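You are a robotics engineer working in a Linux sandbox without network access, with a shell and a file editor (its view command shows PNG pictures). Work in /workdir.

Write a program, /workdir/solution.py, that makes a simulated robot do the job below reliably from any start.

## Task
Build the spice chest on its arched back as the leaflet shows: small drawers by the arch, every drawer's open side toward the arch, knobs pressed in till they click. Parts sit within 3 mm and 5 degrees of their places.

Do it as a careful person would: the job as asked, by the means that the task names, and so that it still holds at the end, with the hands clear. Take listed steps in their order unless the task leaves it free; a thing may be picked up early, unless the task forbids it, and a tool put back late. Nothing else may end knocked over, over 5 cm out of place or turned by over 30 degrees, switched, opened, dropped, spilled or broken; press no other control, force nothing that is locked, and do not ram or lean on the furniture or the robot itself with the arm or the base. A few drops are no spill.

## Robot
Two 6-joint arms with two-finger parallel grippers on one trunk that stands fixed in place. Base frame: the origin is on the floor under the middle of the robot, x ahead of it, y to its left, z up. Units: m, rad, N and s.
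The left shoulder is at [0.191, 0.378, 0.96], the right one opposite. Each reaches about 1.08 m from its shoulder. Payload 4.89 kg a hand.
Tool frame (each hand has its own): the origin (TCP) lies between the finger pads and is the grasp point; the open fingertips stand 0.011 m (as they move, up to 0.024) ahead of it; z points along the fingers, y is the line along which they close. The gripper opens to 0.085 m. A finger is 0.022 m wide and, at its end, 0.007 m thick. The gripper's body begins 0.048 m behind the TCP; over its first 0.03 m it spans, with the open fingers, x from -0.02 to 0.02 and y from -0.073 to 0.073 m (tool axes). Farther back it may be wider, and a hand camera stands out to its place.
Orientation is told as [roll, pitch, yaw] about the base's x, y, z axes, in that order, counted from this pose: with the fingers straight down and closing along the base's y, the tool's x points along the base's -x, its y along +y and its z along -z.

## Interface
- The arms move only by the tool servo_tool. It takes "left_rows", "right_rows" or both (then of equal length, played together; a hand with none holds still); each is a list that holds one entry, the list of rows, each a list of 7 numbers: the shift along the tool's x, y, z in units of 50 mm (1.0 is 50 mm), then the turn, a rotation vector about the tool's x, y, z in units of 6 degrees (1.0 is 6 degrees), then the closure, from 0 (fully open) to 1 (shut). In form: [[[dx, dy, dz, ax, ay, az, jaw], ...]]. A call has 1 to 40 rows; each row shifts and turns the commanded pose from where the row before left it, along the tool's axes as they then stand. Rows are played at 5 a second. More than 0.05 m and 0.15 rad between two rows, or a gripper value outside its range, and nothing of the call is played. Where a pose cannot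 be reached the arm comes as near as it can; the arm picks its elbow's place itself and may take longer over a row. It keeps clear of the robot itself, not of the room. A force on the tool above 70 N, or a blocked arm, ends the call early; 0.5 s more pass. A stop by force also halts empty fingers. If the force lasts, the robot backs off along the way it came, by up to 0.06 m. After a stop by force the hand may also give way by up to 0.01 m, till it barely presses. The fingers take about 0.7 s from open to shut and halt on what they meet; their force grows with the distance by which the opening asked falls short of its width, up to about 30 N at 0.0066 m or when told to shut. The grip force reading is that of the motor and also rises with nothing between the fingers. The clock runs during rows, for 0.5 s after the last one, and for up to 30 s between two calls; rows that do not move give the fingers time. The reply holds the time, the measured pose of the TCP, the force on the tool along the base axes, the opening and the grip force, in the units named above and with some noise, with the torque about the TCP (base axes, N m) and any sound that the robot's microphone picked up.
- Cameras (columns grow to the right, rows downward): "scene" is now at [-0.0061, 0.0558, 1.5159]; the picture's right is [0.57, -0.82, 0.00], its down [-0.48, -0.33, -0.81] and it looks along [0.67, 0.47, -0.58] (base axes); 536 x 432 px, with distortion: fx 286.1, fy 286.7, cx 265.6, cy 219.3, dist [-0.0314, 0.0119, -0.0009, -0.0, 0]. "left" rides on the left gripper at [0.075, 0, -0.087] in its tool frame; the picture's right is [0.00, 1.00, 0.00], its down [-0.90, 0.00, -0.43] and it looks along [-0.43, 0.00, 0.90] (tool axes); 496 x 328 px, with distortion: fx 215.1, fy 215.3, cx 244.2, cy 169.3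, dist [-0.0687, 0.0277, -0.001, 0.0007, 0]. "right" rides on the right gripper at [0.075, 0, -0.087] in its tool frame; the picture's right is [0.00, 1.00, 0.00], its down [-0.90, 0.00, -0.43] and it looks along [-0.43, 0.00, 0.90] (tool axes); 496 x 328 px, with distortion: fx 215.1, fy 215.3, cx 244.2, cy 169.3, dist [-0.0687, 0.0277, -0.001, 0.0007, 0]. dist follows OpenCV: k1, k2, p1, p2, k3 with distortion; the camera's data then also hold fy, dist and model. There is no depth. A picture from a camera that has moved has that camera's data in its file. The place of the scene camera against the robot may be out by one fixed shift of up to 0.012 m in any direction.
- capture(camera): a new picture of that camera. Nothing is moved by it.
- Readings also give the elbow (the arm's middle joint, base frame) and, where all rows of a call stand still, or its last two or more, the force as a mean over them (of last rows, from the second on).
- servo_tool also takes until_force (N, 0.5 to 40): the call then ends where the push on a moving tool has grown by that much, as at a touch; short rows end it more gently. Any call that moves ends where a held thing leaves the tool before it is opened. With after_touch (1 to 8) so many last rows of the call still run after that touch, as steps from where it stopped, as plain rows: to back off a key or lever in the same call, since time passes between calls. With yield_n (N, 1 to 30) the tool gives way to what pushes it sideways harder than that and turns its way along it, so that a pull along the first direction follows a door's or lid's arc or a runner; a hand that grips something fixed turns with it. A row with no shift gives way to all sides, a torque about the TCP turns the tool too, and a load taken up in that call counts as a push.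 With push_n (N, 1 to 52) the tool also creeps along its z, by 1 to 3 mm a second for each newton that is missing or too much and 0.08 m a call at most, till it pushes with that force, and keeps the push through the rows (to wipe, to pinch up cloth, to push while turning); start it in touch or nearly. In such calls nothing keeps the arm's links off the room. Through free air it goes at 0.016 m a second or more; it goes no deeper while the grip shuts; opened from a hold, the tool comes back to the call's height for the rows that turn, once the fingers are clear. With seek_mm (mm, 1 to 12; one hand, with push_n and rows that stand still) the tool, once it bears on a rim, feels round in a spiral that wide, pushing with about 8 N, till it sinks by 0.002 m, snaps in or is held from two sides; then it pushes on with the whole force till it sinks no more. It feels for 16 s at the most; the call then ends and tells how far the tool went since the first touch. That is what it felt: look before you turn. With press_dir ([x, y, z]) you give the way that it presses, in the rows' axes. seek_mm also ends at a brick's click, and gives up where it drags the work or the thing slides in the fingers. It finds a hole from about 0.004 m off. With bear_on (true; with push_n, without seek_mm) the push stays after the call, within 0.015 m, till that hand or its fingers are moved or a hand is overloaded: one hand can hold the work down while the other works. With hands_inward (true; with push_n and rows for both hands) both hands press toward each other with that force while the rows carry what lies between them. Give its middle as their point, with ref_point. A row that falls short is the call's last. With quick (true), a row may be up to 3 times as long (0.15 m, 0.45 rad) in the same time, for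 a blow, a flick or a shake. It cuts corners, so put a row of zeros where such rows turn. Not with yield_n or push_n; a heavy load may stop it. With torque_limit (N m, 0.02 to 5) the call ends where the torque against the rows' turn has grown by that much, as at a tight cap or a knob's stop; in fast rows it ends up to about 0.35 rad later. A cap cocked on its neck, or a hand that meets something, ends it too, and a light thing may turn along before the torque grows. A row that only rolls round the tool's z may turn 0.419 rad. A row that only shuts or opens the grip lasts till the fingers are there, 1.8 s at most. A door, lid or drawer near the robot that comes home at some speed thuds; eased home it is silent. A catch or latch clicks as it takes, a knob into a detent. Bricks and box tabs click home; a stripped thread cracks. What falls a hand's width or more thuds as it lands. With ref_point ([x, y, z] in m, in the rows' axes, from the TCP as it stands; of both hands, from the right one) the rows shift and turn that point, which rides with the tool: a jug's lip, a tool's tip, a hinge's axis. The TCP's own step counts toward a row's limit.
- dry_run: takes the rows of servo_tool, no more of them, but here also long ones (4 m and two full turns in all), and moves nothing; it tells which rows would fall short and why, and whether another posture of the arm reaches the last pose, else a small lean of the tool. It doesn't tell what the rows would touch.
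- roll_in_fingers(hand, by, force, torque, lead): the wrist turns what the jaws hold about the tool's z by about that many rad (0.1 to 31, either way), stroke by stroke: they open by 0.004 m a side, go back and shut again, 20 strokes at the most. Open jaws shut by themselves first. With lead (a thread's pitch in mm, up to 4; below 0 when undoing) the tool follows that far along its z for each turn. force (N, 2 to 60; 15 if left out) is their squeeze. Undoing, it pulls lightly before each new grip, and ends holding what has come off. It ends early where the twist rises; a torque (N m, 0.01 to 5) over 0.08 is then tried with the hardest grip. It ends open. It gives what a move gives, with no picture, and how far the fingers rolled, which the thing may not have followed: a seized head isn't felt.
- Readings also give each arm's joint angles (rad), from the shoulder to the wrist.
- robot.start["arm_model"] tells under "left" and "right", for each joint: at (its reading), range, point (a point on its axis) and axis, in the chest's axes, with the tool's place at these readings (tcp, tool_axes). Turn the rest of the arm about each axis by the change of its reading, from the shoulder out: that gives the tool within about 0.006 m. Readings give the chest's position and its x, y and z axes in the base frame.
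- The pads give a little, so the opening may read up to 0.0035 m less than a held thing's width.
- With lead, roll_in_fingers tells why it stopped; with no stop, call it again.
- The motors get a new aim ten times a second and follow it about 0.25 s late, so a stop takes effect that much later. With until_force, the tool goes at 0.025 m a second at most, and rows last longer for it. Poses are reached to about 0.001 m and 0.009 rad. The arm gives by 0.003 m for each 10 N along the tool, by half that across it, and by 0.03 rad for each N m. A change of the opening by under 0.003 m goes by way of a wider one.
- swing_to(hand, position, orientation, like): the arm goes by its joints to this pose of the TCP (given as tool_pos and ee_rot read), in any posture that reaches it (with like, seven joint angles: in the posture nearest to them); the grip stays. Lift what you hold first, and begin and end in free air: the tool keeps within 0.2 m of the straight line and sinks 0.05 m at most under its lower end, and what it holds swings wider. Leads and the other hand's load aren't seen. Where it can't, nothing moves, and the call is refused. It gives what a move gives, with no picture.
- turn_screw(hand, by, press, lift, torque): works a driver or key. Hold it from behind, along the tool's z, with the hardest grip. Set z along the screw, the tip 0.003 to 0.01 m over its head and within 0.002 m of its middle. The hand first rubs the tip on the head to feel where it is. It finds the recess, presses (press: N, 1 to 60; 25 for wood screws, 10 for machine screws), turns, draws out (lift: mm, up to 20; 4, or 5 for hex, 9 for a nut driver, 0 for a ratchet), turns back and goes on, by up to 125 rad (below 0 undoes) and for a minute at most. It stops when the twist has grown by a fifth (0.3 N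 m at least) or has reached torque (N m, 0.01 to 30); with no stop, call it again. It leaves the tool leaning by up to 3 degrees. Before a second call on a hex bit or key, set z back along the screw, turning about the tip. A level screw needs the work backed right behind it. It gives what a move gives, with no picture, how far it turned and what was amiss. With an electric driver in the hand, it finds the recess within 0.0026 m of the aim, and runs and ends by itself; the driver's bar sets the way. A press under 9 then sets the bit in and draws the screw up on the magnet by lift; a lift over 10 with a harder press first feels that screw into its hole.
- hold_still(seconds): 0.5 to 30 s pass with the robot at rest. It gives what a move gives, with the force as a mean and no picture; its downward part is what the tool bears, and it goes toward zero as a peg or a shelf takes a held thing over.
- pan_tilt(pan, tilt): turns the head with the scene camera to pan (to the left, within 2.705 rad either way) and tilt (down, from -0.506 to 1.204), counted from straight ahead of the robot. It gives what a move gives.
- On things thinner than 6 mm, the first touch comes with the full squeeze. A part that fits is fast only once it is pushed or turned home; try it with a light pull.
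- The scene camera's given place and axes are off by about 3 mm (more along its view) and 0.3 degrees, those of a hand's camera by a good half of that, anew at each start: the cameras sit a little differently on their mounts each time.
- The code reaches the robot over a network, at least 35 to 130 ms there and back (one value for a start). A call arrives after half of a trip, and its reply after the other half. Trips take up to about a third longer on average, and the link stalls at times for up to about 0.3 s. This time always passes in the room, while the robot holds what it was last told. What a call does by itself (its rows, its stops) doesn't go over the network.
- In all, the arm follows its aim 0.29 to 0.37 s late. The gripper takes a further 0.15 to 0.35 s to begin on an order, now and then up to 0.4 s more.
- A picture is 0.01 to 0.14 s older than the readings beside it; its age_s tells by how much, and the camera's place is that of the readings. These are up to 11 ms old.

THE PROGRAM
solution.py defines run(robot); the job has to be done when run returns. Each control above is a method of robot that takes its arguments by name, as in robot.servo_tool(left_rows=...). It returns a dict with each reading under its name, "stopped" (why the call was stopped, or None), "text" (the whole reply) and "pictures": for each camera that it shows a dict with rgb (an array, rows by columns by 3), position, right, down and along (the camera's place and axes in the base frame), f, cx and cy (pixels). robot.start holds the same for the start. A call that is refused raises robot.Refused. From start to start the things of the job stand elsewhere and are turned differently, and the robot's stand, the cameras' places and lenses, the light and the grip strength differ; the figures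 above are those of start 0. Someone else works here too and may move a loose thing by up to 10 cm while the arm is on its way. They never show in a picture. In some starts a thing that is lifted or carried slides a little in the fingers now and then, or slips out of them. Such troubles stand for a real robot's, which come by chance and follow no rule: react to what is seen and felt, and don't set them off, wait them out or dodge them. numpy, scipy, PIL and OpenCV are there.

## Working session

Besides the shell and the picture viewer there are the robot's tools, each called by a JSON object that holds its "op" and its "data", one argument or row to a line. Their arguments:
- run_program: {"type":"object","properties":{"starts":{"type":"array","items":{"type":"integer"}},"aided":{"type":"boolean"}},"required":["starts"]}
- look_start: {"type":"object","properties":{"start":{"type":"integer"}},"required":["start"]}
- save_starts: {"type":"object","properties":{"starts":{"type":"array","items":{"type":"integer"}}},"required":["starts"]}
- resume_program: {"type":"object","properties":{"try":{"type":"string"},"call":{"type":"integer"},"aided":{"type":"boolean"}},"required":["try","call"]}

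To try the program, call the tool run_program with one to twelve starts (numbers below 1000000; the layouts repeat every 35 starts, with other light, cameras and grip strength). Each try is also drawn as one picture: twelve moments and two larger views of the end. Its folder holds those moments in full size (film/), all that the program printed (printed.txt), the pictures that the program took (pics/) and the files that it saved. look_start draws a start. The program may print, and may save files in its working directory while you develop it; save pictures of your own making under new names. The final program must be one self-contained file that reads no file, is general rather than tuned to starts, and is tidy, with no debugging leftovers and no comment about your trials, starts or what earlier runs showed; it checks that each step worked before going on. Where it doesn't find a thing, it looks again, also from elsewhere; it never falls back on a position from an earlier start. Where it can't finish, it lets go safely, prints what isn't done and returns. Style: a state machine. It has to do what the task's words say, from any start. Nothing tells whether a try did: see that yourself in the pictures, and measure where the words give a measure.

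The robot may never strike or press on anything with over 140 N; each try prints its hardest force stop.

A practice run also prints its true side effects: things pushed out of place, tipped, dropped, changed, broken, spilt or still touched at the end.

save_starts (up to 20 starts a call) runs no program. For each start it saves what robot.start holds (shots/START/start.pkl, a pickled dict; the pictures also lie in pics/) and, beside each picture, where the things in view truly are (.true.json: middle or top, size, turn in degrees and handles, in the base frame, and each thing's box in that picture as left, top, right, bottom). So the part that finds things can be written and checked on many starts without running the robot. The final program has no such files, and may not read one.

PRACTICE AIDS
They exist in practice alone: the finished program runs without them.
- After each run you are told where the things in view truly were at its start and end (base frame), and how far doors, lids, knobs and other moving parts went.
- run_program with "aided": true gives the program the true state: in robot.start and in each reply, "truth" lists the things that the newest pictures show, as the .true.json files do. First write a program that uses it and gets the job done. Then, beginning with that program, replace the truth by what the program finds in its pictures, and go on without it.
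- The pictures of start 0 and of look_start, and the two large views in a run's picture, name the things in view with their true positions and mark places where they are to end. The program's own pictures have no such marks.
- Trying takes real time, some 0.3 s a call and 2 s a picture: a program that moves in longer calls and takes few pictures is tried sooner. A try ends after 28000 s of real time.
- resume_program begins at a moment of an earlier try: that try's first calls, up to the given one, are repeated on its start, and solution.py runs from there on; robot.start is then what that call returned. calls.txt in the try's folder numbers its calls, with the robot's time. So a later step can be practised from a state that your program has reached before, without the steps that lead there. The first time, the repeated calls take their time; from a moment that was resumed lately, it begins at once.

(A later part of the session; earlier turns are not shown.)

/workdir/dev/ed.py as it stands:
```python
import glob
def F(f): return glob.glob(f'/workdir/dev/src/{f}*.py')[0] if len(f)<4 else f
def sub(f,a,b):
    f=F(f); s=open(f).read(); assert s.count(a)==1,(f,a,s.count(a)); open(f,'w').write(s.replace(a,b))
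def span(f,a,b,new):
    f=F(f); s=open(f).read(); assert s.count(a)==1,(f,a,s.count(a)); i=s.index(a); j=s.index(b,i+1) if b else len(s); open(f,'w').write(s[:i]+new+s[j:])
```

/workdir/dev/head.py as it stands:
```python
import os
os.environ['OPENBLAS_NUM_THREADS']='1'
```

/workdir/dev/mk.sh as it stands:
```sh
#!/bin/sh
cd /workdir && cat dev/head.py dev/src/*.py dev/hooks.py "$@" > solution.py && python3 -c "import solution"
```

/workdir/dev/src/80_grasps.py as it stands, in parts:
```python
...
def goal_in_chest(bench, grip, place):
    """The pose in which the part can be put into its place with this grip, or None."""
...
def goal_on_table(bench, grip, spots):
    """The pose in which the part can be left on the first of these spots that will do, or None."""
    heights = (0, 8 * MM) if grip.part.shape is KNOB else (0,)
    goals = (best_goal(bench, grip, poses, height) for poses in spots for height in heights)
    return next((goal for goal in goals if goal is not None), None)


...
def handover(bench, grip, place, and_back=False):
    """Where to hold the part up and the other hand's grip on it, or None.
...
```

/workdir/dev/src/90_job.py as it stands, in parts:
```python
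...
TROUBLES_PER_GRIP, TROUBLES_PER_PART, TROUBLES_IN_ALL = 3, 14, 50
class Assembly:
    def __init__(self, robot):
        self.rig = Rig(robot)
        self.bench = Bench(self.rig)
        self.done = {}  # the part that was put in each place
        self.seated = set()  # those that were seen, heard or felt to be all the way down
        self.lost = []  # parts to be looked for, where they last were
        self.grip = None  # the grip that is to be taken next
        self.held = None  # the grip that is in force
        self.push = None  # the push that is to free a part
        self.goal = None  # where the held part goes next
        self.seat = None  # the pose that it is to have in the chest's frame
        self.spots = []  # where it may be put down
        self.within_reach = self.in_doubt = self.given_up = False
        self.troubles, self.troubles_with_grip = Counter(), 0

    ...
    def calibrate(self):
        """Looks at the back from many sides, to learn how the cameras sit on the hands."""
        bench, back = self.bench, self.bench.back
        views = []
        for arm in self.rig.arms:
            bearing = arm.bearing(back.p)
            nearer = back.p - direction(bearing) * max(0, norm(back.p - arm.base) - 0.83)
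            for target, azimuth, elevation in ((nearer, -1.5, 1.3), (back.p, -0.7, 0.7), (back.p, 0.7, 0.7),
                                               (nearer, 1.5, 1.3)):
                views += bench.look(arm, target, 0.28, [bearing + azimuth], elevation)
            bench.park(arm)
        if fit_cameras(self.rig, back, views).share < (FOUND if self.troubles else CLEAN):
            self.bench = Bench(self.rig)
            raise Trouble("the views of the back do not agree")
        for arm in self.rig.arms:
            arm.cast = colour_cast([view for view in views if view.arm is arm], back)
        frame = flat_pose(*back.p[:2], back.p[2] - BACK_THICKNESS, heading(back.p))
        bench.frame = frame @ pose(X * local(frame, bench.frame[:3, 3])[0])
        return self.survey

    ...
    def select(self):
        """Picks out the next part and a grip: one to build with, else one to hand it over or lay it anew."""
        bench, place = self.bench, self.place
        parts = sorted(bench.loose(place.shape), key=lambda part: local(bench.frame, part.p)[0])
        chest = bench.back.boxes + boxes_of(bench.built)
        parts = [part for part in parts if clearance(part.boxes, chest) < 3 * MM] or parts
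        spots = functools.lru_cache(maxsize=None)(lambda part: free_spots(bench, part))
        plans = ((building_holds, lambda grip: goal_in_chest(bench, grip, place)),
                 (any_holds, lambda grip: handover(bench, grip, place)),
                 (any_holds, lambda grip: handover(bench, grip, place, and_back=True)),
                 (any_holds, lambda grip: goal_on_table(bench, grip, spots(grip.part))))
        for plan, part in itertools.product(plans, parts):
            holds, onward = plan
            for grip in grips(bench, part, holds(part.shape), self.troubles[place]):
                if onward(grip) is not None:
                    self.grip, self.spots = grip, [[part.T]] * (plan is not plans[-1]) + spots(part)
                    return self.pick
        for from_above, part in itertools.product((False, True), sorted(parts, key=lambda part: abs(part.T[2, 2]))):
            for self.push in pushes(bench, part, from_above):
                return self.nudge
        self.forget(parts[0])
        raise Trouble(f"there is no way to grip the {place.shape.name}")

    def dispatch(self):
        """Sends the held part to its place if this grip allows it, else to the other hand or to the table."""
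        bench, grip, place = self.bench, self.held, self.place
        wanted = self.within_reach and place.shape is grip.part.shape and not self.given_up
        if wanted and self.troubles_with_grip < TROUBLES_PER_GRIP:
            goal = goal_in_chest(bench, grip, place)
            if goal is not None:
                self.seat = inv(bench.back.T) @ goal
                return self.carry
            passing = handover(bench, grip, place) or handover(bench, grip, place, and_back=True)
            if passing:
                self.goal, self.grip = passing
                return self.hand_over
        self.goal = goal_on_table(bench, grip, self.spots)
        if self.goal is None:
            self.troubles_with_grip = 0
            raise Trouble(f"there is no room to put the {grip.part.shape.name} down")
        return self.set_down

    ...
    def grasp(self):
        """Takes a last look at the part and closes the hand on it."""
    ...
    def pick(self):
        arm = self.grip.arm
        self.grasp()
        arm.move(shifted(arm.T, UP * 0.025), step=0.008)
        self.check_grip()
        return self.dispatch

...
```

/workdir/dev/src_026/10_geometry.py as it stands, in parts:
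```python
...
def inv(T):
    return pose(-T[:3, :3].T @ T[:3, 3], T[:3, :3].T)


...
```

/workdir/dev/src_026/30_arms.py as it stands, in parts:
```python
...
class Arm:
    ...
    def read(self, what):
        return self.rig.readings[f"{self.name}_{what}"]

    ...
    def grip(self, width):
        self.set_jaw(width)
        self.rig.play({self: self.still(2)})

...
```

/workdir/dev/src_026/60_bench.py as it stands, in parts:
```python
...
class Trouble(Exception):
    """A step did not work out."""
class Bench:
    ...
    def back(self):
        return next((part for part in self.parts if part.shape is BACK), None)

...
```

```bash
cd /workdir && for s in 67 70; do echo == $s; grep -v '^  #' runs/027_start$s/log.txt | grep -m1 -B12 -A26 '^!!' | cut -c1-150; done
```

```text
== 67
   at [-0.4 -0.2 62.0]mm [1 -0 -4]mrad slid [0.5 -0.1 0.8]mm [-1 2 -6]mrad chest (711.3 -42.0 749.0) yaw -70.52 sup 0.94 280 0.85 952
>> slide_home grooved dovetailed board cpu18
   h [-0.5 0.4 -0.1]mm [1 -0 -2]mrad *
   h [-0.5 0.3 -0.1]mm [1 -0 -2]mrad *
>> check shelf cpu18
   sits grooved  -0.1 [0.3 -0.2 -0.2]mm [-11 -1 1]mrad sup 0.93 398 chest 0.85
>> choose shelf cpu19
>> select shelf cpu19
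>> pick shelf cpu19
   grasped shelf left cost 0.00 (834.8 212.0 780.7) yaw -90.10 tilt 0.12 w 0.0096 [-0.0 0.0 0.0]mm [-0 0 3]mrad sup 0.90 139
>> dispatch shelf cpu19
>> carry shelf cpu19
!! carry: the left arm stopped in row 9 (left hand): the held thing left the tool; the commanded pose is now the measured one
>> recover shelf cpu19
>> choose shelf cpu19
>> survey shelf cpu19
   found shelf (794.6 85.4 758.1) yaw 121.86 tilt 88.85
   orient flip False [ 0.   -3.96  0.57 -4.2 ] (794.6 85.4 758.1) yaw 121.86 tilt 88.85
>> choose shelf cpu21
>> select shelf cpu21
>> pick shelf cpu21
   grasped shelf left cost 0.51 (794.9 85.2 757.9) yaw 122.13 tilt 88.68 w 0.0697 [-0.4 -0.2 -0.1]mm [-0 1 1]mrad sup 0.94 146
>> dispatch shelf cpu22
>> hand_over shelf cpu22
   grasped shelf right cost 0.00 (685.3 -40.5 911.9) yaw 8.23 tilt 43.26 w 0.01 [-0.0 1.1 0.0]mm [0 -2 -2]mrad sup 0.88 175
>> dispatch shelf cpu22
>> carry shelf cpu22
>> align shelf cpu22
   at [-0.7 0.7 86.7]mm [-3 -1 -9]mrad slid [-0.8 0.2 0.7]mm [-6 4 -1]mrad chest (710.2 -42.7 748.8) yaw -70.13 sup 0.91 381 0.89 1976
   orient flip False [  0.   -19.74   0.7  -20.13] (710.6 -41.9 870.5) yaw -70.67 tilt 0.18
>> enter shelf cpu23
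   h [-0.0 0.3 62.2]mm [-3 -1 -1]mrad 
   at [0.1 -0.1 62.1]mm [-4 0 -1]mrad slid [-0.7 0.2 0.7]mm [-7 5 -1]mrad chest (710.7 -42.6 748.9) yaw -70.16 sup 0.90 224 0.87 1221
>> slide_home shelf cpu23
   h [0.3 -0.1 0.1]mm [-4 0 -1]mrad 
   h [0.3 0.0 0.1]mm [-4 0 -1]mrad *
>> check divider cpu23
   sits shelf -0.6 [0.1 0.3 -0.7]mm [5 1 -1]mrad sup 0.95 278 chest 0.89
>> choose divider cpu24
== 70
   h [-0.1 -0.3 0.3]mm [-1 2 2]mrad *
>> check side cpu13
   sits side 0.3 [0.1 -0.2 0.3]mm [4 0 1]mrad sup 0.96 358 chest 0.97
>> choose side cpu13
>> select side cpu13
>> pick side cpu14
   grasped side left cost 0.44 (348.8 578.8 780.8) yaw 134.92 tilt 0.07 w 0.012 [0.4 -0.6 0.2]mm [0 -1 -1]mrad sup 0.97 155
>> dispatch side cpu14
>> hand_over side cpu14
   grasped side right cost 0.14 (562.8 406.6 910.5) yaw -74.69 tilt 123.45 w 0.0119 [-0.6 0.4 0.4]mm [14 -1 7]mrad sup 0.94 206
>> dispatch side cpu15
>> hand_over side cpu15
!! hand_over: the right arm stopped in row 13 (right hand): the held thing left the tool; the commanded pose is now the measured one
>> recover side cpu15
>> choose side cpu15
>> survey side cpu15
   found side (571.7 423.8 762.3) yaw 171.65 tilt 76.71
   orient flip True [   0.   -167.76  -18.48 -149.5 ] (571.7 423.8 762.3) yaw -8.35 tilt 103.29
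>> choose side cpu22
>> select side cpu22
>> pick side cpu23
   grasped side left cost 0.34 (571.5 424.0 762.3) yaw -8.56 tilt 103.41 w 0.07 [-0.2 -0.1 -0.1]mm [0 0 1]mrad sup 0.91 171
>> dispatch side cpu23
>> hand_over side cpu23
   grasped side right cost 0.14 (563.4 407.3 909.4) yaw 83.17 tilt 114.01 w 0.0122 [0.1 -0.6 -0.0]mm [7 -3 -1]mrad sup 0.95 144
>> dispatch side cpu23
>> hand_over side cpu23
   grasped side left cost 0.00 (563.2 408.3 908.3) yaw 84.34 tilt 30.77 w 0.0119 [0.2 1.2 -0.4]mm [-3 2 15]mrad sup 0.94 175
>> dispatch side cpu23
>> carry side cpu23
>> align side cpu24
   at [0.3 1.0 28.6]mm [1 3 1]mrad slid [-0.1 0.0 0.5]mm [-0 -1 2]mrad chest (623.0 464.5 748.6) yaw 49.74  sup 0.93 328 0.94 899
   orient flip False [   0.   -232.5   -25.49 -206.76] (559.2 388.8 812.2) yaw -40.19 tilt 0.14
>> enter side cpu24
   h [0.6 0.1 4.3]mm [-2 -3 0]mrad 
   at [0.1 -0.6 4.2]mm [2 -6 -3]mrad slid [0.0 0.2 0.5]mm [4 -3 -1]mrad chest (623.9 464.8 748.7) yaw 49.77  sup 0.90 188 0.89 425
>> slide_home side cpu24
   h [0.4 -0.6 0.3]mm [2 1 -2]mrad 
   h [0.4 -0.5 0.3]mm [2 1 -0]mrad *
```

```bash
cd /workdir && cat > /tmp/e.py <<'EOF'
exec(open('dev/ed.py').read())
sub('90','''                 (any_holds, lambda grip: handover(bench, grip, place, and_back=True)),
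                 (any_holds, lambda grip: goal_on_table(bench, grip, spots(grip.part))))
        for plan, part in itertools.product(plans, parts):
            holds, onward = plan
''','''                 (any_holds, lambda grip: goal_on_table(bench, grip, spots(grip.part))),
                 (any_holds, lambda grip: handover(bench, grip, place, and_back=True)))
        for (holds, onward), part in itertools.product(plans, parts):
''')
sub('90','grip, [[part.T]] * (plan is not plans[-1]) + spots(part)','grip, spots(part)')
span('90','        if wanted and self.troubles_with_grip','        if self.goal is None:\n            self.troubles_with_grip = 0','''        spots = self.spots + [[self.origin]]
        if self.troubles_with_grip >= TROUBLES_PER_GRIP:
            spots = [[self.origin]] + self.spots
        elif wanted:
            goal = goal_in_chest(bench, grip, place)
            if goal is not None:
                self.seat = inv(bench.back.T) @ goal
                return self.carry
            passing = handover(bench, grip, place)
            if not passing and goal_on_table(bench, grip, self.spots) is None:
                passing = handover(bench, grip, place, and_back=True)
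            if passing:
                self.goal, self.grip = passing
                return self.hand_over
        self.goal = goal_on_table(bench, grip, spots)
''')
sub('90','''        self.spots = []  # where it may be put down
''','''        self.origin = None  # where it was taken from
        self.spots = []  # where else it may be put down
''')
sub('90','''        arm = self.grip.arm
        self.grasp()
''','''        part, arm, _ = self.grip
        self.grasp()
        self.origin = part.T
''')
sub('90','[bearing + azimuth], elevation)','[bearing + azimuth + self.askew], elevation)')
EOF
python3 /tmp/e.py
cat > dev/exp_lean.py <<'EOF'
import glob
RESUME=sorted(glob.glob('/workdir/runs/027_start62/s*_carry.job'))[0]
_carry=Assembly.carry
def carry(s):
    Assembly.carry=_carry; s.rig.readings=s.rig.robot.last={k:v for k,v in s.rig.robot.start.items() if k!='pictures'}
    raise Trouble('resumed after the slip')
Assembly.carry=carry
_choose=Assembly.choose
def choose(s):
    if len(s.done)>=3: s.given_up=True
    return _choose(s)
Assembly.choose=choose
TROUBLES_PER_PART=7
EOF
sh dev/mk.sh dev/trace.py dev/exp_lean.py
```

```text
(no output)
```

{"op": "resume_program", "data": {
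  "try": "026_start62",
  "call": 71,
  "aided": true
}}

```text
start 62: the program ran to its end; ended at 608 s after 226 calls; force stops 0; side effects: none; picture: runs/028_start62/film.png
truly, at the start (base frame, m): arched chest back middle [0.833, 0.029, 0.75], turned -86.0 degrees; chest side middle [0.655, 0.262, 0.781], turned -180.0 degrees; chest side middle [0.7, 0.262, 0.781], turned -180.0 degrees; plain dovetailed board middle [0.745, 0.262, 0.781], turned -90.0 degrees; grooved dovetailed board middle [0.79, 0.262, 0.781], turned -90.0 degrees; chest shelf board middle [0.835, 0.262, 0.781], turned -90.0 degrees; chest divider middle [0.88, 0.307, 0.781], turned 0.0 degrees; chest divider middle [0.88, 0.217, 0.781], turned 0.0 degrees; wide spice drawer middle [0.644, -0.221, 0.775], turned -87.0 degrees; small spice drawer middle [0.73, -0.137, 0.775], turned 154.0 degrees; small spice drawer middle [0.776, -0.234, 0.775], turned 171.0 degrees; small spice drawer middle [0.68, -0.375, 0.775], turned 5.0 degrees; walnut drawer knob middle [0.883, -0.141, 0.755], turned -145.0 degrees; walnut drawer knob middle [0.942, -0.226, 0.755], turned -118.0 degrees; walnut drawer knob middle [0.913, -0.291, 0.755], turned 179.0 degrees; walnut drawer knob middle [0.839, -0.337, 0.755], turned 157.0 degrees
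truly, at the end (base frame, m): arched chest back middle [0.786, 0.013, 0.75], turned -86.0 degrees; chest side middle [0.761, 0.112, 0.784], turned -86.0 degrees; chest side middle [0.776, -0.088, 0.784], turned 94.0 degrees; plain dovetailed board middle [0.706, 0.007, 0.784], turned 94.0 degrees; grooved dovetailed board middle [0.79, 0.262, 0.781], turned -90.0 degrees; chest shelf board middle [0.835, 0.262, 0.781], turned -90.0 degrees; chest divider middle [0.88, 0.307, 0.781], turned 0.0 degrees; chest divider middle [0.88, 0.217, 0.781], turned 0.0 degrees; wide spice drawer middle [0.644, -0.221, 0.775], turned -87.0 degrees; small spice drawer middle [0.765, -0.332, 0.775], turned 180.0 degrees; small spice drawer middle [0.776, -0.234, 0.775], turned 171.0 degrees; small spice drawer middle [0.68, -0.375, 0.775], turned 5.0 degrees; walnut drawer knob middle [0.942, -0.226, 0.755], turned -118.0 degrees; walnut drawer knob middle [0.913, -0.291, 0.755], turned 179.0 degrees
carry: resumed after the slip
carry: the side slipped from the fingers
Not done: 1 x grooved dovetailed board, 1 x shelf, 2 x divider, 3 x small drawer, 1 x wide drawer, 4 x knob
```

```bash
cd /workdir && ls dev dev/src && wc -l dev/src/* && grep -v '^  #' runs/028_start62/log.txt | head -120
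```

```text
dev:
bad.txt
base0.py
cal8.pkl
cmp.py
core1.py
drops
drops.py
ed.py
ev_calib.py
ev_colour.py
ev_drops.py
ev_enter.py
ev_hollow.py
ev_measure.py
ev_survey.py
exp_dove.py
exp_fine.py
exp_knob.py
exp_lean.py
exp_mech.py
exp_side.py
exp_survey.py
final.sh
full.py
geo_back.py
head.py
hooks.py
knobs.py
layouts.py
mc.py
mk.sh
mock.py
mock_nudge.py
mont.py
moves.py
off.py
opt.py
phys.py
see.py
smoke.py
src
src_018
src_021
src_022
src_023
src_024
src_026
t.py
t_stray.py
trace.py
unused.py
vis1.py
whole.py

dev/src:
00_about.py
10_geometry.py
20_parts.py
30_arms.py
40_views.py
50_fitting.py
60_bench.py
65_strays.py
70_finding.py
80_grasps.py
90_job.py
    17 dev/src/00_about.py
   152 dev/src/10_geometry.py
   206 dev/src/20_parts.py
   211 dev/src/30_arms.py
    95 dev/src/40_views.py
   130 dev/src/50_fitting.py
   174 dev/src/60_bench.py
   106 dev/src/65_strays.py
   352 dev/src/70_finding.py
   292 dev/src/80_grasps.py
   601 dev/src/90_job.py
  2336 total
!! carry: resumed after the slip
>> recover side cpu1
>> choose side cpu1
>> dispatch side cpu1
>> carry side cpu1
!! carry: the side slipped from the fingers
>> recover side cpu1
>> choose side cpu1
>> inspect side cpu1
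   sits side None [-1.5 0.1 31.2]mm [-0 -421 -2]mrad sup 0.08 904 chest 0.44
>> choose side cpu2
>> survey side cpu2
   found side (674.1 260.3 779.2) yaw 90.10 tilt 40.80
   orient flip False [   0.   -282.47  -12.52 -269.98] (674.1 260.3 779.2) yaw 90.10 tilt 40.80
   found side (704.5 261.9 781.1) yaw 90.11 tilt 8.75
   orient flip False [  0.   -88.64 -28.28 -60.41] (704.5 261.9 781.1) yaw 90.11 tilt 8.75
>> choose side cpu51
>> select side cpu51
>> nudge side cpu57
>> choose side cpu57
>> survey side cpu57
   found side (674.4 237.8 779.2) yaw 90.10 tilt 40.68
   orient flip False [   0.   -179.09   -7.12 -171.83] (674.4 237.8 779.2) yaw 90.10 tilt 40.68
>> choose side cpu59
>> select side cpu59
>> pick side cpu61
   grasped side left cost 1.49 (704.2 261.7 781.1) yaw 90.29 tilt 9.09 w 0.012 [-0.2 -0.1 -0.1]mm [0 0 1]mrad sup 0.95 96
>> dispatch side cpu61
>> hand_over side cpu61
   grasped side right cost 0.42 (685.5 27.4 911.2) yaw 91.81 tilt 28.99 w 0.0121 [0.1 0.0 0.4]mm [-3 -3 -3]mrad sup 0.86 214
>> dispatch side cpu61
>> carry side cpu61
>> align side cpu61
   at [0.3 -0.8 25.8]mm [-1 1 -2]mrad slid [1.2 -0.2 0.2]mm [-2 6 2]mrad chest (769.4 12.1 748.6) yaw -85.69  sup 0.91 574 0.92 489
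   orient flip False [   0.   -206.95  -34.94 -172.07] (777.3 -88.4 809.3) yaw 4.22 tilt 0.10
>> enter side cpu62
   h [-0.5 -0.1 4.5]mm [-1 3 -1]mrad 
   at [0.2 0.0 4.5]mm [1 2 2]mrad slid [1.2 -0.1 0.2]mm [-1 4 2]mrad chest (768.9 12.0 748.5) yaw -85.83  sup 0.88 301 0.93 237
>> slide_home side cpu62
   h [-0.1 -0.1 0.1]mm [0 -2 0]mrad 
   h [-0.1 0.0 0.1]mm [0 -2 0]mrad *
>> check side cpu62
   sits side -0.0 [0.1 -0.2 -0.0]mm [4 -0 1]mrad sup 0.96 465 chest 0.95
>> choose side cpu62
>> select side cpu62
>> nudge side cpu66
>> choose side cpu66
>> survey side cpu66
   found side (682.8 237.8 761.6) yaw 90.17 tilt 89.32
   orient flip True [   0.   -178.45  -12.99 -165.63] (682.8 237.8 761.6) yaw -89.83 tilt 90.68
>> choose side cpu69
>> select side cpu69
>> pick side cpu69
   grasped side left cost 1.44 (684.7 238.2 761.8) yaw -90.18 tilt 90.55 w 0.0701 [-0.4 0.2 -0.7]mm [-2 -4 0]mrad sup 0.95 302
>> dispatch side cpu69
>> hand_over side cpu69
   grasped side right cost 0.00 (687.7 26.2 909.1) yaw 81.52 tilt 53.71 w 0.0122 [-0.5 0.3 0.3]mm [-6 10 1]mrad sup 0.94 318
>> dispatch side cpu70
>> carry side cpu70
>> align side cpu70
   at [0.3 -1.1 27.6]mm [-0 2 4]mrad slid [0.2 -0.1 -0.5]mm [3 -3 0]mrad chest (769.4 11.7 748.5) yaw -86.00  sup 0.91 326 0.88 880
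   orient flip True [   0.   -251.01   -1.11 -249.78] (762.1 112.5 811.1) yaw 4.22 tilt 179.90
>> recover side cpu70
>> choose side cpu71
>> dispatch side cpu71
>> hand_over side cpu71
   grasped side left cost 0.14 (687.3 27.0 909.6) yaw -60.31 tilt 124.54 w 0.0121 [-0.3 -0.1 0.1]mm [0 -6 -1]mrad sup 0.94 114
>> dispatch side cpu71
>> hand_over side cpu71
   grasped side right cost 0.00 (689.7 27.7 907.9) yaw -58.99 tilt 55.83 w 0.012 [-0.3 0.5 -0.6]mm [1 5 9]mrad sup 0.79 175
>> dispatch side cpu72
>> carry side cpu72
>> align side cpu72
   at [-0.0 -0.1 27.0]mm [1 -6 -2]mrad slid [1.8 -0.0 -0.3]mm [-1 -9 -1]mrad chest (769.2 11.9 748.7) yaw -85.86  sup 0.87 326 0.91 749
   orient flip False [   0.   -328.94  -10.19 -318.93] (761.9 111.7 810.6) yaw -175.98 tilt 0.33
>> enter side cpu72
   h [0.2 -0.1 3.5]mm [3 3 -2]mrad 
   at [0.6 -0.2 3.7]mm [13 0 -0]mrad slid [1.9 0.2 -0.1]mm [9 -12 -2]mrad chest (769.1 11.6 748.6) yaw -86.00  sup 0.87 161 0.87 473
>> slide_home side cpu72
   h [-0.4 -0.1 0.1]mm [11 -3 -0]mrad 
   h [-0.4 -0.1 0.1]mm [11 -3 -0]mrad *
>> check plain dovetailed board cpu72
   sits side 0.1 [-0.3 -0.1 -0.0]mm [-0 -2 -2]mrad sup 0.87 296 chest 0.90
>> choose plain dovetailed board cpu73
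>> select plain dovetailed board cpu73
>> pick plain dovetailed board cpu73
   grasped plain dovetailed board left cost 0.00 (745.8 261.1 780.2) yaw 90.18 tilt 0.12 w 0.0121 [-0.9 0.0 -0.1]mm [-0 0 3]mrad sup 0.84 132
>> dispatch plain dovetailed board cpu73
>> carry plain dovetailed board cpu73
>> align plain dovetailed board cpu73
   at [0.0 0.5 85.7]mm [4 0 -6]mrad slid [0.7 0.1 1.3]mm [-0 9 1]mrad chest (769.5 12.1 748.6) yaw -86.00  sup 0.87 348 0.91 1226
>> enter plain dovetailed board cpu74
   h [-0.7 -0.5 61.3]mm [-5 2 2]mrad 
   at [-0.2 -0.2 60.9]mm [-3 1 -0]mrad slid [1.2 0.1 0.9]mm [3 8 -0]mrad chest (769.3 12.3 748.6) yaw -85.89  sup 0.86 238 0.82 694
>> slide_home plain dovetailed board cpu74
   h [0.7 -0.7 -0.0]mm [-3 1 -0]mrad *
   h [0.7 -0.7 -0.0]mm [-3 1 -0]mrad *
>> check grooved dovetailed board cpu74
   sits plain do -0.4 [0.7 0.1 -0.5]mm [5 0 -1]mrad sup 0.80 369 chest 0.81
>> choose grooved dovetailed board cpu74
>> withdraw grooved dovetailed board cpu74
!! Not done: 1 x grooved dovetailed board, 1 x shelf, 2 x divider, 3 x small drawer, 1 x wide drawer, 4 x knob
```

```bash
cd /workdir && cp -r dev/src dev/src_028 && cat dev/src/00_about.py dev/src/10_geometry.py dev/src/20_parts.py
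```

```text
"""Builds the spice chest on its arched back, in the leaflet's order: sides, dovetailed boards,
shelf, dividers, drawers, knobs.

The hand cameras find the parts by fitting models of their edges to the pictures. One hand then
puts each part in while the other one watches. The states are the methods of `Assembly`:

    locate -> calibrate -> survey -> choose
    choose -> make_room -> draw_near                    the back is slid within reach
    choose -> select -> pick -> dispatch                the next part is taken up
    select -> nudge                                     if it lies where the fingers have no room
    dispatch -> hand_over | set_down                    if its grip will not do for building
    dispatch -> carry -> align -> enter -> slide_home -> check
    choose -> survey | inspect | press                  if a part is lost, in doubt or not down
    any state -> recover -> choose                      after a step that did not work out
    choose -> withdraw                                  the end
"""

import functools
import itertools
from collections import Counter, namedtuple

import cv2
import numpy as np
from scipy.linalg import block_diag
from scipy.optimize import linear_sum_assignment
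from scipy.spatial.transform import Rotation

# --------------------------------------------------------------------------------------
# Geometry. A pose is a 4 x 4 matrix; a box is a pose and three half sizes.
# --------------------------------------------------------------------------------------

MM = 0.001
X, Y, UP = np.eye(3)
SIGNS = np.array(list(itertools.product((-1.0, 1.0), repeat=3)))


def norm(v):
    return np.linalg.norm(v, axis=-1)


def unit(v):
    v = np.asarray(v, float)
    return v / np.maximum(norm(v), 1e-12)[..., None]


def turn(vector):
    return cv2.Rodrigues(np.asarray(vector, float))[0]


def rotvec(R):
    return Rotation.from_matrix(R[:3, :3]).as_rotvec()


def pose(p=(0, 0, 0), R=np.eye(3)):
    T = np.eye(4)
    T[:3, :3], T[:3, 3] = R, p
    return T


def flat_pose(x, y, z, yaw=0.0):
    return pose((x, y, z), turn(UP * yaw))


def spun(T, angle):
    return T @ flat_pose(0, 0, 0, angle)


def inv(T):
    return pose(-T[:3, :3].T @ T[:3, 3], T[:3, :3].T)


def apply(T, points):
    return np.asarray(points) @ T[:3, :3].T + T[:3, 3]


def local(T, points):
    return (np.asarray(points) - T[:3, 3]) @ T[:3, :3]


def shifted(T, by):
    return pose(T[:3, 3] + by, T[:3, :3])


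def at_height(T, z):
    return shifted(T, UP * (z - T[2, 3]))


def turned_about(T, point, vector):
    return pose(point, turn(vector)) @ pose(-np.asarray(point)) @ T


def heading(v):
    return float(np.arctan2(v[1], v[0]))


def direction(azimuth):
    return np.array([np.cos(azimuth), np.sin(azimuth), 0.0])


def angle_between(a, b):
    return float(np.arccos(np.clip(unit(a) @ unit(b), -1, 1)))


def cross(a, b):
    return np.array([a[1] * b[2] - a[2] * b[1], a[2] * b[0] - a[0] * b[2], a[0] * b[1] - a[1] * b[0]])


def swing(a, b):
    """The shortest rotation vector that takes direction a to direction b."""
    return unit(cross(a, b)) * angle_between(a, b)


def axes(z, y):
    """The rotation with this z axis and with its y axis as near to y as may be."""
    z = unit(z)
    x = unit(cross(y, z))
    return np.column_stack([x, cross(z, x), z])


def bar(a, b, half_x, half_y, y=Y):
    """The box that runs from point a to point b."""
    a, b = np.asarray(a, float), np.asarray(b, float)
    return pose((a + b) / 2, axes(b - a, y)), np.array([half_x, half_y, norm(b - a) / 2])


def moved_boxes(T, boxes):
    return [(T @ B, half) for B, half in boxes]


def corners(boxes):
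    return np.vstack([apply(T, SIGNS * half) for T, half in boxes])


def box_points(boxes, spacing):
    """Points that cover the faces of the boxes."""
    out = []
    for T, half in boxes:
        ticks = [np.linspace(-1, 1, int(np.ceil(2 * h / spacing)) + 1) for h in half]
        grid = np.stack(np.meshgrid(*ticks), -1).reshape(-1, 3)
        out.append(apply(T, grid[np.abs(grid).max(1) > 0.999] * half))
    return np.vstack(out)


def clearance(boxes, others, enough=0.05):
    """The least gap between two sets of boxes, by separating axes; negative in overlap."""
    if not boxes or not others:
        return enough
    (A, a), (B, b) = (map(np.array, zip(*group)) for group in (boxes, others))
    i, j = np.nonzero(norm(A[:, None, :3, 3] - B[:, :3, 3]) < norm(a)[:, None] + norm(b) + enough)
    U, V = A[i, :3, :3], B[j, :3, :3]
    skew = np.cross(U[..., None], V[:, :, None], axis=1).reshape(-1, 3, 9) + 1e-9
    ways = unit(np.concatenate([U, V, skew], 2).transpose(0, 2, 1))
    apart = np.abs(ways @ (A[i] - B[j])[:, :3, 3:])
    gaps = apart - np.abs(ways @ U) @ a[i, :, None] - np.abs(ways @ V) @ b[j, :, None]
    return gaps.max(1).min(initial=enough)


def hidden(eye, points, boxes):
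    """Which points lie well within a box, or have one between them and the eye."""
    if not boxes:
        return np.zeros(len(points), bool)
    T, half = map(np.array, zip(*boxes))
    start = T[:, :3, :3].transpose(0, 2, 1) @ (np.transpose(points) - T[:, :3, 3:])
    ray = T[:, :3, :3].transpose(0, 2, 1) @ (eye[:, None] - T[:, :3, 3:]) - start + 1e-12
    middle, within = -start / ray, (half[..., None] - 0.3 * MM) / np.abs(ray)
    enter, leave = (middle - within).max(1), (middle + within).min(1)
    return ((enter < leave) & (leave * norm(eye - points) > 2 * MM) & (enter < 1)).any(0)


# --------------------------------------------------------------------------------------
# The parts. A part's frame lies in its middle: x along it, z up as it sits in the chest,
# and grooves, sockets or the open side toward +y. The chest's frame lies on the back's
# upper face, midway between the dowels, with y toward the arch.
# --------------------------------------------------------------------------------------

DEPTH = 70 * MM  # of the carcass, its boards and the drawers
BACK_THICKNESS = 9 * MM
DOWEL_X, DOWEL_Y, DOWEL_HEIGHT = 100 * MM, 31 * MM, 12 * MM
RACK_FLOOR, RACK_HEIGHT = 6 * MM, 16 * MM
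BEVEL_HEIGHT, BEVEL_WIDTH = 4, 1.5  # mm
STEM_LENGTH, KNOB_HEAD = 10 * MM, 9 * MM  # the head's middle lies so far above the knob's


def rectangle(half_x, half_y):
    return [(-half_x, half_y), (-half_x, -half_y), (half_x, -half_y), (half_x, half_y)]


def hole(x, y, radius):
    return [(x + radius * np.cos(a), y - radius * np.sin(a)) for a in np.arange(12) * np.pi / 6]


class Shape:
    """A part's bounding box and its edges, sampled to points. Sizes are given in mm."""

    def __init__(self, name, material, size, middle=(0, 0, 0)):
        self.name, self.material = name, material
        self.half = np.array(size) * MM / 2
        self.boxes = [(pose(np.array(middle) * MM), self.half)]
        # For each sample: its point, the edge's direction, then for both faces that meet
        # there the normal and the way across the face to its far edge.
        self.edges = np.zeros((0, 6, 3))

    def edges_from(self, eye):
        return self.edges

    def add_edge(self, a, b, *faces):
        count = max(1, round(norm(b - a) / 3))
        for t in (np.arange(count) + 0.5) / count:
            row = [(a + t * (b - a)) * MM, unit(b - a), faces[0], faces[1] * MM, faces[2], faces[3] * MM]
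            self.edges = np.concatenate([self.edges, [row]])

    def add_prism(self, outline, low, high, top=True, bottom=True, uprights=True):
        """An upright prism; the outline runs with the wood on its left."""
        points = np.column_stack([outline, np.zeros(len(outline))])
        for a, b, c in zip(points, np.roll(points, -1, 0), np.roll(points, -2, 0)):
            out, next_out = cross(unit(b - a), UP), cross(unit(c - b), UP)
            if top:
                self.add_edge(a + high * UP, b + high * UP, UP, -9 * out, out, (low - high) * UP)
            if bottom:
                self.add_edge(a + low * UP, b + low * UP, -UP, -9 * out, out, (high - low) * UP)
            if uprights and cross(out, next_out)[2] > 0.5:
                self.add_edge(b + low * UP, b + high * UP, out, a - b, next_out, c - b)
        return self

    def add_bevel(self, end):
        """The upper (+1) or lower (-1) end of a box that is bevelled all round there."""
        half = self.half / MM
        points = np.column_stack([rectangle(*half[:2]), np.full(4, end * (half[2] - BEVEL_HEIGHT))])
        for a, b in zip(points, np.roll(points, -1, 0)):
            out = cross(unit(b - a), UP)
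            slope = end * BEVEL_HEIGHT * UP - BEVEL_WIDTH * out
            normal = unit(BEVEL_HEIGHT * out + end * BEVEL_WIDTH * UP)
            self.add_edge(a, b, out, -9 * end * UP, normal, 3 * slope)
            self.add_edge(a + slope, b + slope, end * UP, -9 * out, normal, -3 * slope)
        return self


class Turned(Shape):
    """A part turned on a lathe; its edges are its outline as it shows from the eye."""

    def __init__(self, name, material, profile):
        z, radius = np.array(profile, float).T
        super().__init__(name, material, (2 * radius.max(), 2 * radius.max(), np.ptp(z)))
        self.z = np.linspace(z[0], z[-1], 61) * MM
        self.radius = np.interp(self.z, z * MM, radius * MM)

    def edges_from(self, eye):
        sight = unit(eye)
        aside = unit(cross(UP, sight) + 1e-9)
        upward, onward = cross(sight, aside), cross(UP, aside)
        sine, cosine = upward[2], np.copysign(max(abs(sight[2]), 0.07), sight[2])
        middle, extent = self.z * sine, self.radius * abs(cosine)
        low, high = (middle - extent).min(), (middle + extent).max()
        levels = low + (high - low) * (1 - np.cos(np.linspace(0.08, np.pi - 0.08, 22))) / 2
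        offsets = (levels[:, None] - middle) / cosine
        widths = np.sqrt(np.maximum(self.radius ** 2 - offsets ** 2, 0))
        widest = np.arange(len(levels)), widths.argmax(1)
        spine = np.outer(self.z[widest[1]], UP) + np.outer(offsets[widest], onward)
        flank = np.outer(widths[widest], aside)
        points = np.vstack([spine + flank, (spine - flank)[::-1]])
        inward = unit(np.cross(sight, np.roll(points, -1, 0) - np.roll(points, 1, 0)))
        front = np.broadcast_to(sight, points.shape)
        return np.stack([points, np.cross(inward, sight), front, 9 * MM * inward, -front, 9 * MM * inward], 1)


def board_shape(name, length, shoulders, thickness, notches=(), end=0):
    """Notches are (middle, width at the face, width at the bottom, depth)."""
    outline = rectangle(shoulders / 2, thickness / 2)
    for x, mouth, bottom, deep in sorted(notches, reverse=True):
        y = thickness / 2
        outline += [(x + mouth / 2, y), (x + bottom / 2, y - deep), (x - bottom / 2, y - deep), (x - mouth / 2, y)]
    shape = Shape(name, "cherry", (length, thickness, 70))
    shape.add_prism(outline, -35, 35, uprights=end < thickness)
    if end:
        shape.add_prism(rectangle(length / 2, end / 2), -31, 31, top=False, bottom=False)
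    return shape


def box_shape(name, size, holes, bevel=0):
    x, y, z = np.array(size) / 2
    shape = Shape(name, "pine", size).add_prism(rectangle(x, y), bevel - z, z, bottom=not bevel)
    for at in holes:
        shape.add_prism(hole(at, 0, 4.8), -z, z, bottom=False, uprights=False)
    return shape.add_bevel(-1) if bevel else shape


def back_shape():
    radius = (106 ** 2 + 34 ** 2) / (2 * 34)
    angles = np.linspace(1, -1, 25) * np.arcsin(106 / radius)
    arch = [(radius * np.sin(a), 110 - radius * (1 - np.cos(a))) for a in angles]
    shape = Shape("arched back", "cherry", (212, 186, 9), middle=(0, 17, -4.5))
    shape.add_prism([(-106, -76), (106, -76)] + arch, -9, 0, uprights=False)
    for x, y in rectangle(DOWEL_X, DOWEL_Y):
        shape.boxes.append(bar((x, y, 0), (x, y, DOWEL_HEIGHT), 3 * MM, 3 * MM))
    return shape.add_prism(hole(0, 94, 4.8), -9, 0, bottom=False, uprights=False)


GROOVES = [(x, 8.6, 8.6, 3) for x in (-32.67, 32.67)]
BACK = back_shape()
SIDE = board_shape("side", 152, 152, 12, [(-62, 7.6, 10.8, 6), (0, 10.6, 10.6, 4), (62, 7.6, 10.8, 6)])
SIDE.add_prism(hole(-31, 0, 3.4), -35, -20, top=False, uprights=False)
SIDE.add_prism(hole(31, 0, 3.4), -35, -20, top=False, uprights=False)
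PLAIN = board_shape("plain dovetailed board", 199, 187, 12, end=10)
GROOVED = board_shape("grooved dovetailed board", 199, 187, 12, GROOVES, end=10)
SHELF = board_shape("shelf", 195, 191, 10, GROOVES, end=10)
DIVIDER = Shape("divider", "cherry", (56, 8, 70)).add_prism(rectangle(28, 4), -31, 31, top=False, bottom=False)
DIVIDER.add_bevel(1).add_bevel(-1)
WIDE = box_shape("wide drawer", (186, 50, 70), [0], BEVEL_HEIGHT)
SMALL = box_shape("small drawer", (56, 50, 70), [0], BEVEL_HEIGHT)
BLOCK = box_shape("knob block", (190, 48, 22), [-67.5, -22.5, 22.5, 67.5])
KNOB = Turned("knob", "walnut", [(-15, 3.7), (-13, 4.5), (-5.2, 4.5), (-5, 7.5), (-1.5, 5.4), (2, 5.4),
                                 (5.5, 9.8), (9, 10.5), (12.5, 10), (14.2, 7.5), (15, 3)])
BOARDS = (SIDE, PLAIN, GROOVED, SHELF, DIVIDER)
DRAWERS = (WIDE, SMALL)
# The ways round that a part's box looks the same: as it is, and turned over about x, y and z.
FLIPS = [np.diag([*signs, 1.0]) for signs in ((1, 1, 1), (1, -1, -1), (-1, 1, -1), (-1, -1, 1))]
WRONG_FLIPS = {SIDE: [1, 2, 3], GROOVED: [1, 3], SHELF: [1, 3], WIDE: [1, 2, 3], SMALL: [1, 2, 3]}

# entry: how far above home the part engages; touch: the push (N) that it takes without turning in the fingers
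Place = namedtuple("Place", "shape x y z spins entry touch")
QUARTER = np.pi / 2
DRAWER_PLACES = [Place(SMALL, x * 65.33 * MM, 30.5 * MM, DEPTH / 2, (0,), DEPTH, 4) for x in (-1, 1, 0)]
DRAWER_PLACES.append(Place(WIDE, 0, -30.5 * MM, DEPTH / 2, (0,), DEPTH, 2.5))
LEAFLET = [Place(SIDE, DOWEL_X, 0, DEPTH / 2, (QUARTER,), DOWEL_HEIGHT, 8),
           Place(SIDE, -DOWEL_X, 0, DEPTH / 2, (-QUARTER,), DOWEL_HEIGHT, 8),
           Place(PLAIN, 0, -62 * MM, DEPTH / 2, (0, np.pi), DEPTH, 2.5),
           Place(GROOVED, 0, 62 * MM, DEPTH / 2, (np.pi,), DEPTH, 2.5),
           Place(SHELF, 0, 0, DEPTH / 2, (0,), DEPTH, 2.5),
           *(Place(DIVIDER, x * 32.67 * MM, 30.5 * MM, DEPTH / 2, (QUARTER, -QUARTER), DEPTH, 4) for x in (-1, 1)),
           *DRAWER_PLACES,
           *(Place(KNOB, drawer.x, drawer.y, DEPTH + KNOB.half[2] - STEM_LENGTH,
                   tuple(np.arange(16) * np.pi / 8), STEM_LENGTH, 4) for drawer in DRAWER_PLACES)]
KIT = Counter([BACK, BLOCK] + [place.shape for place in LEAFLET])


def place_poses(back_pose, place):
    return [back_pose @ flat_pose(place.x, place.y, place.z, spin) for spin in place.spins]


class Part:
    """A shape and where it was last seen. It moves with its carrier: a hand or the back."""

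    def __init__(self, shape, T):
        self.shape, self.offset, self.carrier = shape, T, None
        self.evidence = np.zeros(len(FLIPS))  # for each way round that it may be

    @property
    def T(self):
        return self.carrier.T @ self.offset if self.carrier else self.offset

    @T.setter
    def T(self, T):
        self.offset = inv(self.carrier.T) @ T if self.carrier else T

    def ride(self, carrier):
        self.carrier, self.T = carrier, self.T

    @property
    def p(self):
        return self.T[:3, 3]

    @property
    def boxes(self):
        return moved_boxes(self.T, self.shape.boxes)

    @property
    def certainty(self):
        """How much more speaks for the part being this way round than any wrong one."""
        return self.evidence[0] - self.evidence[WRONG_FLIPS.get(self.shape, [])].max(initial=-np.inf)


def boxes_of(parts, *but):
    return [box for part in parts if part not in but for box in part.boxes]
```

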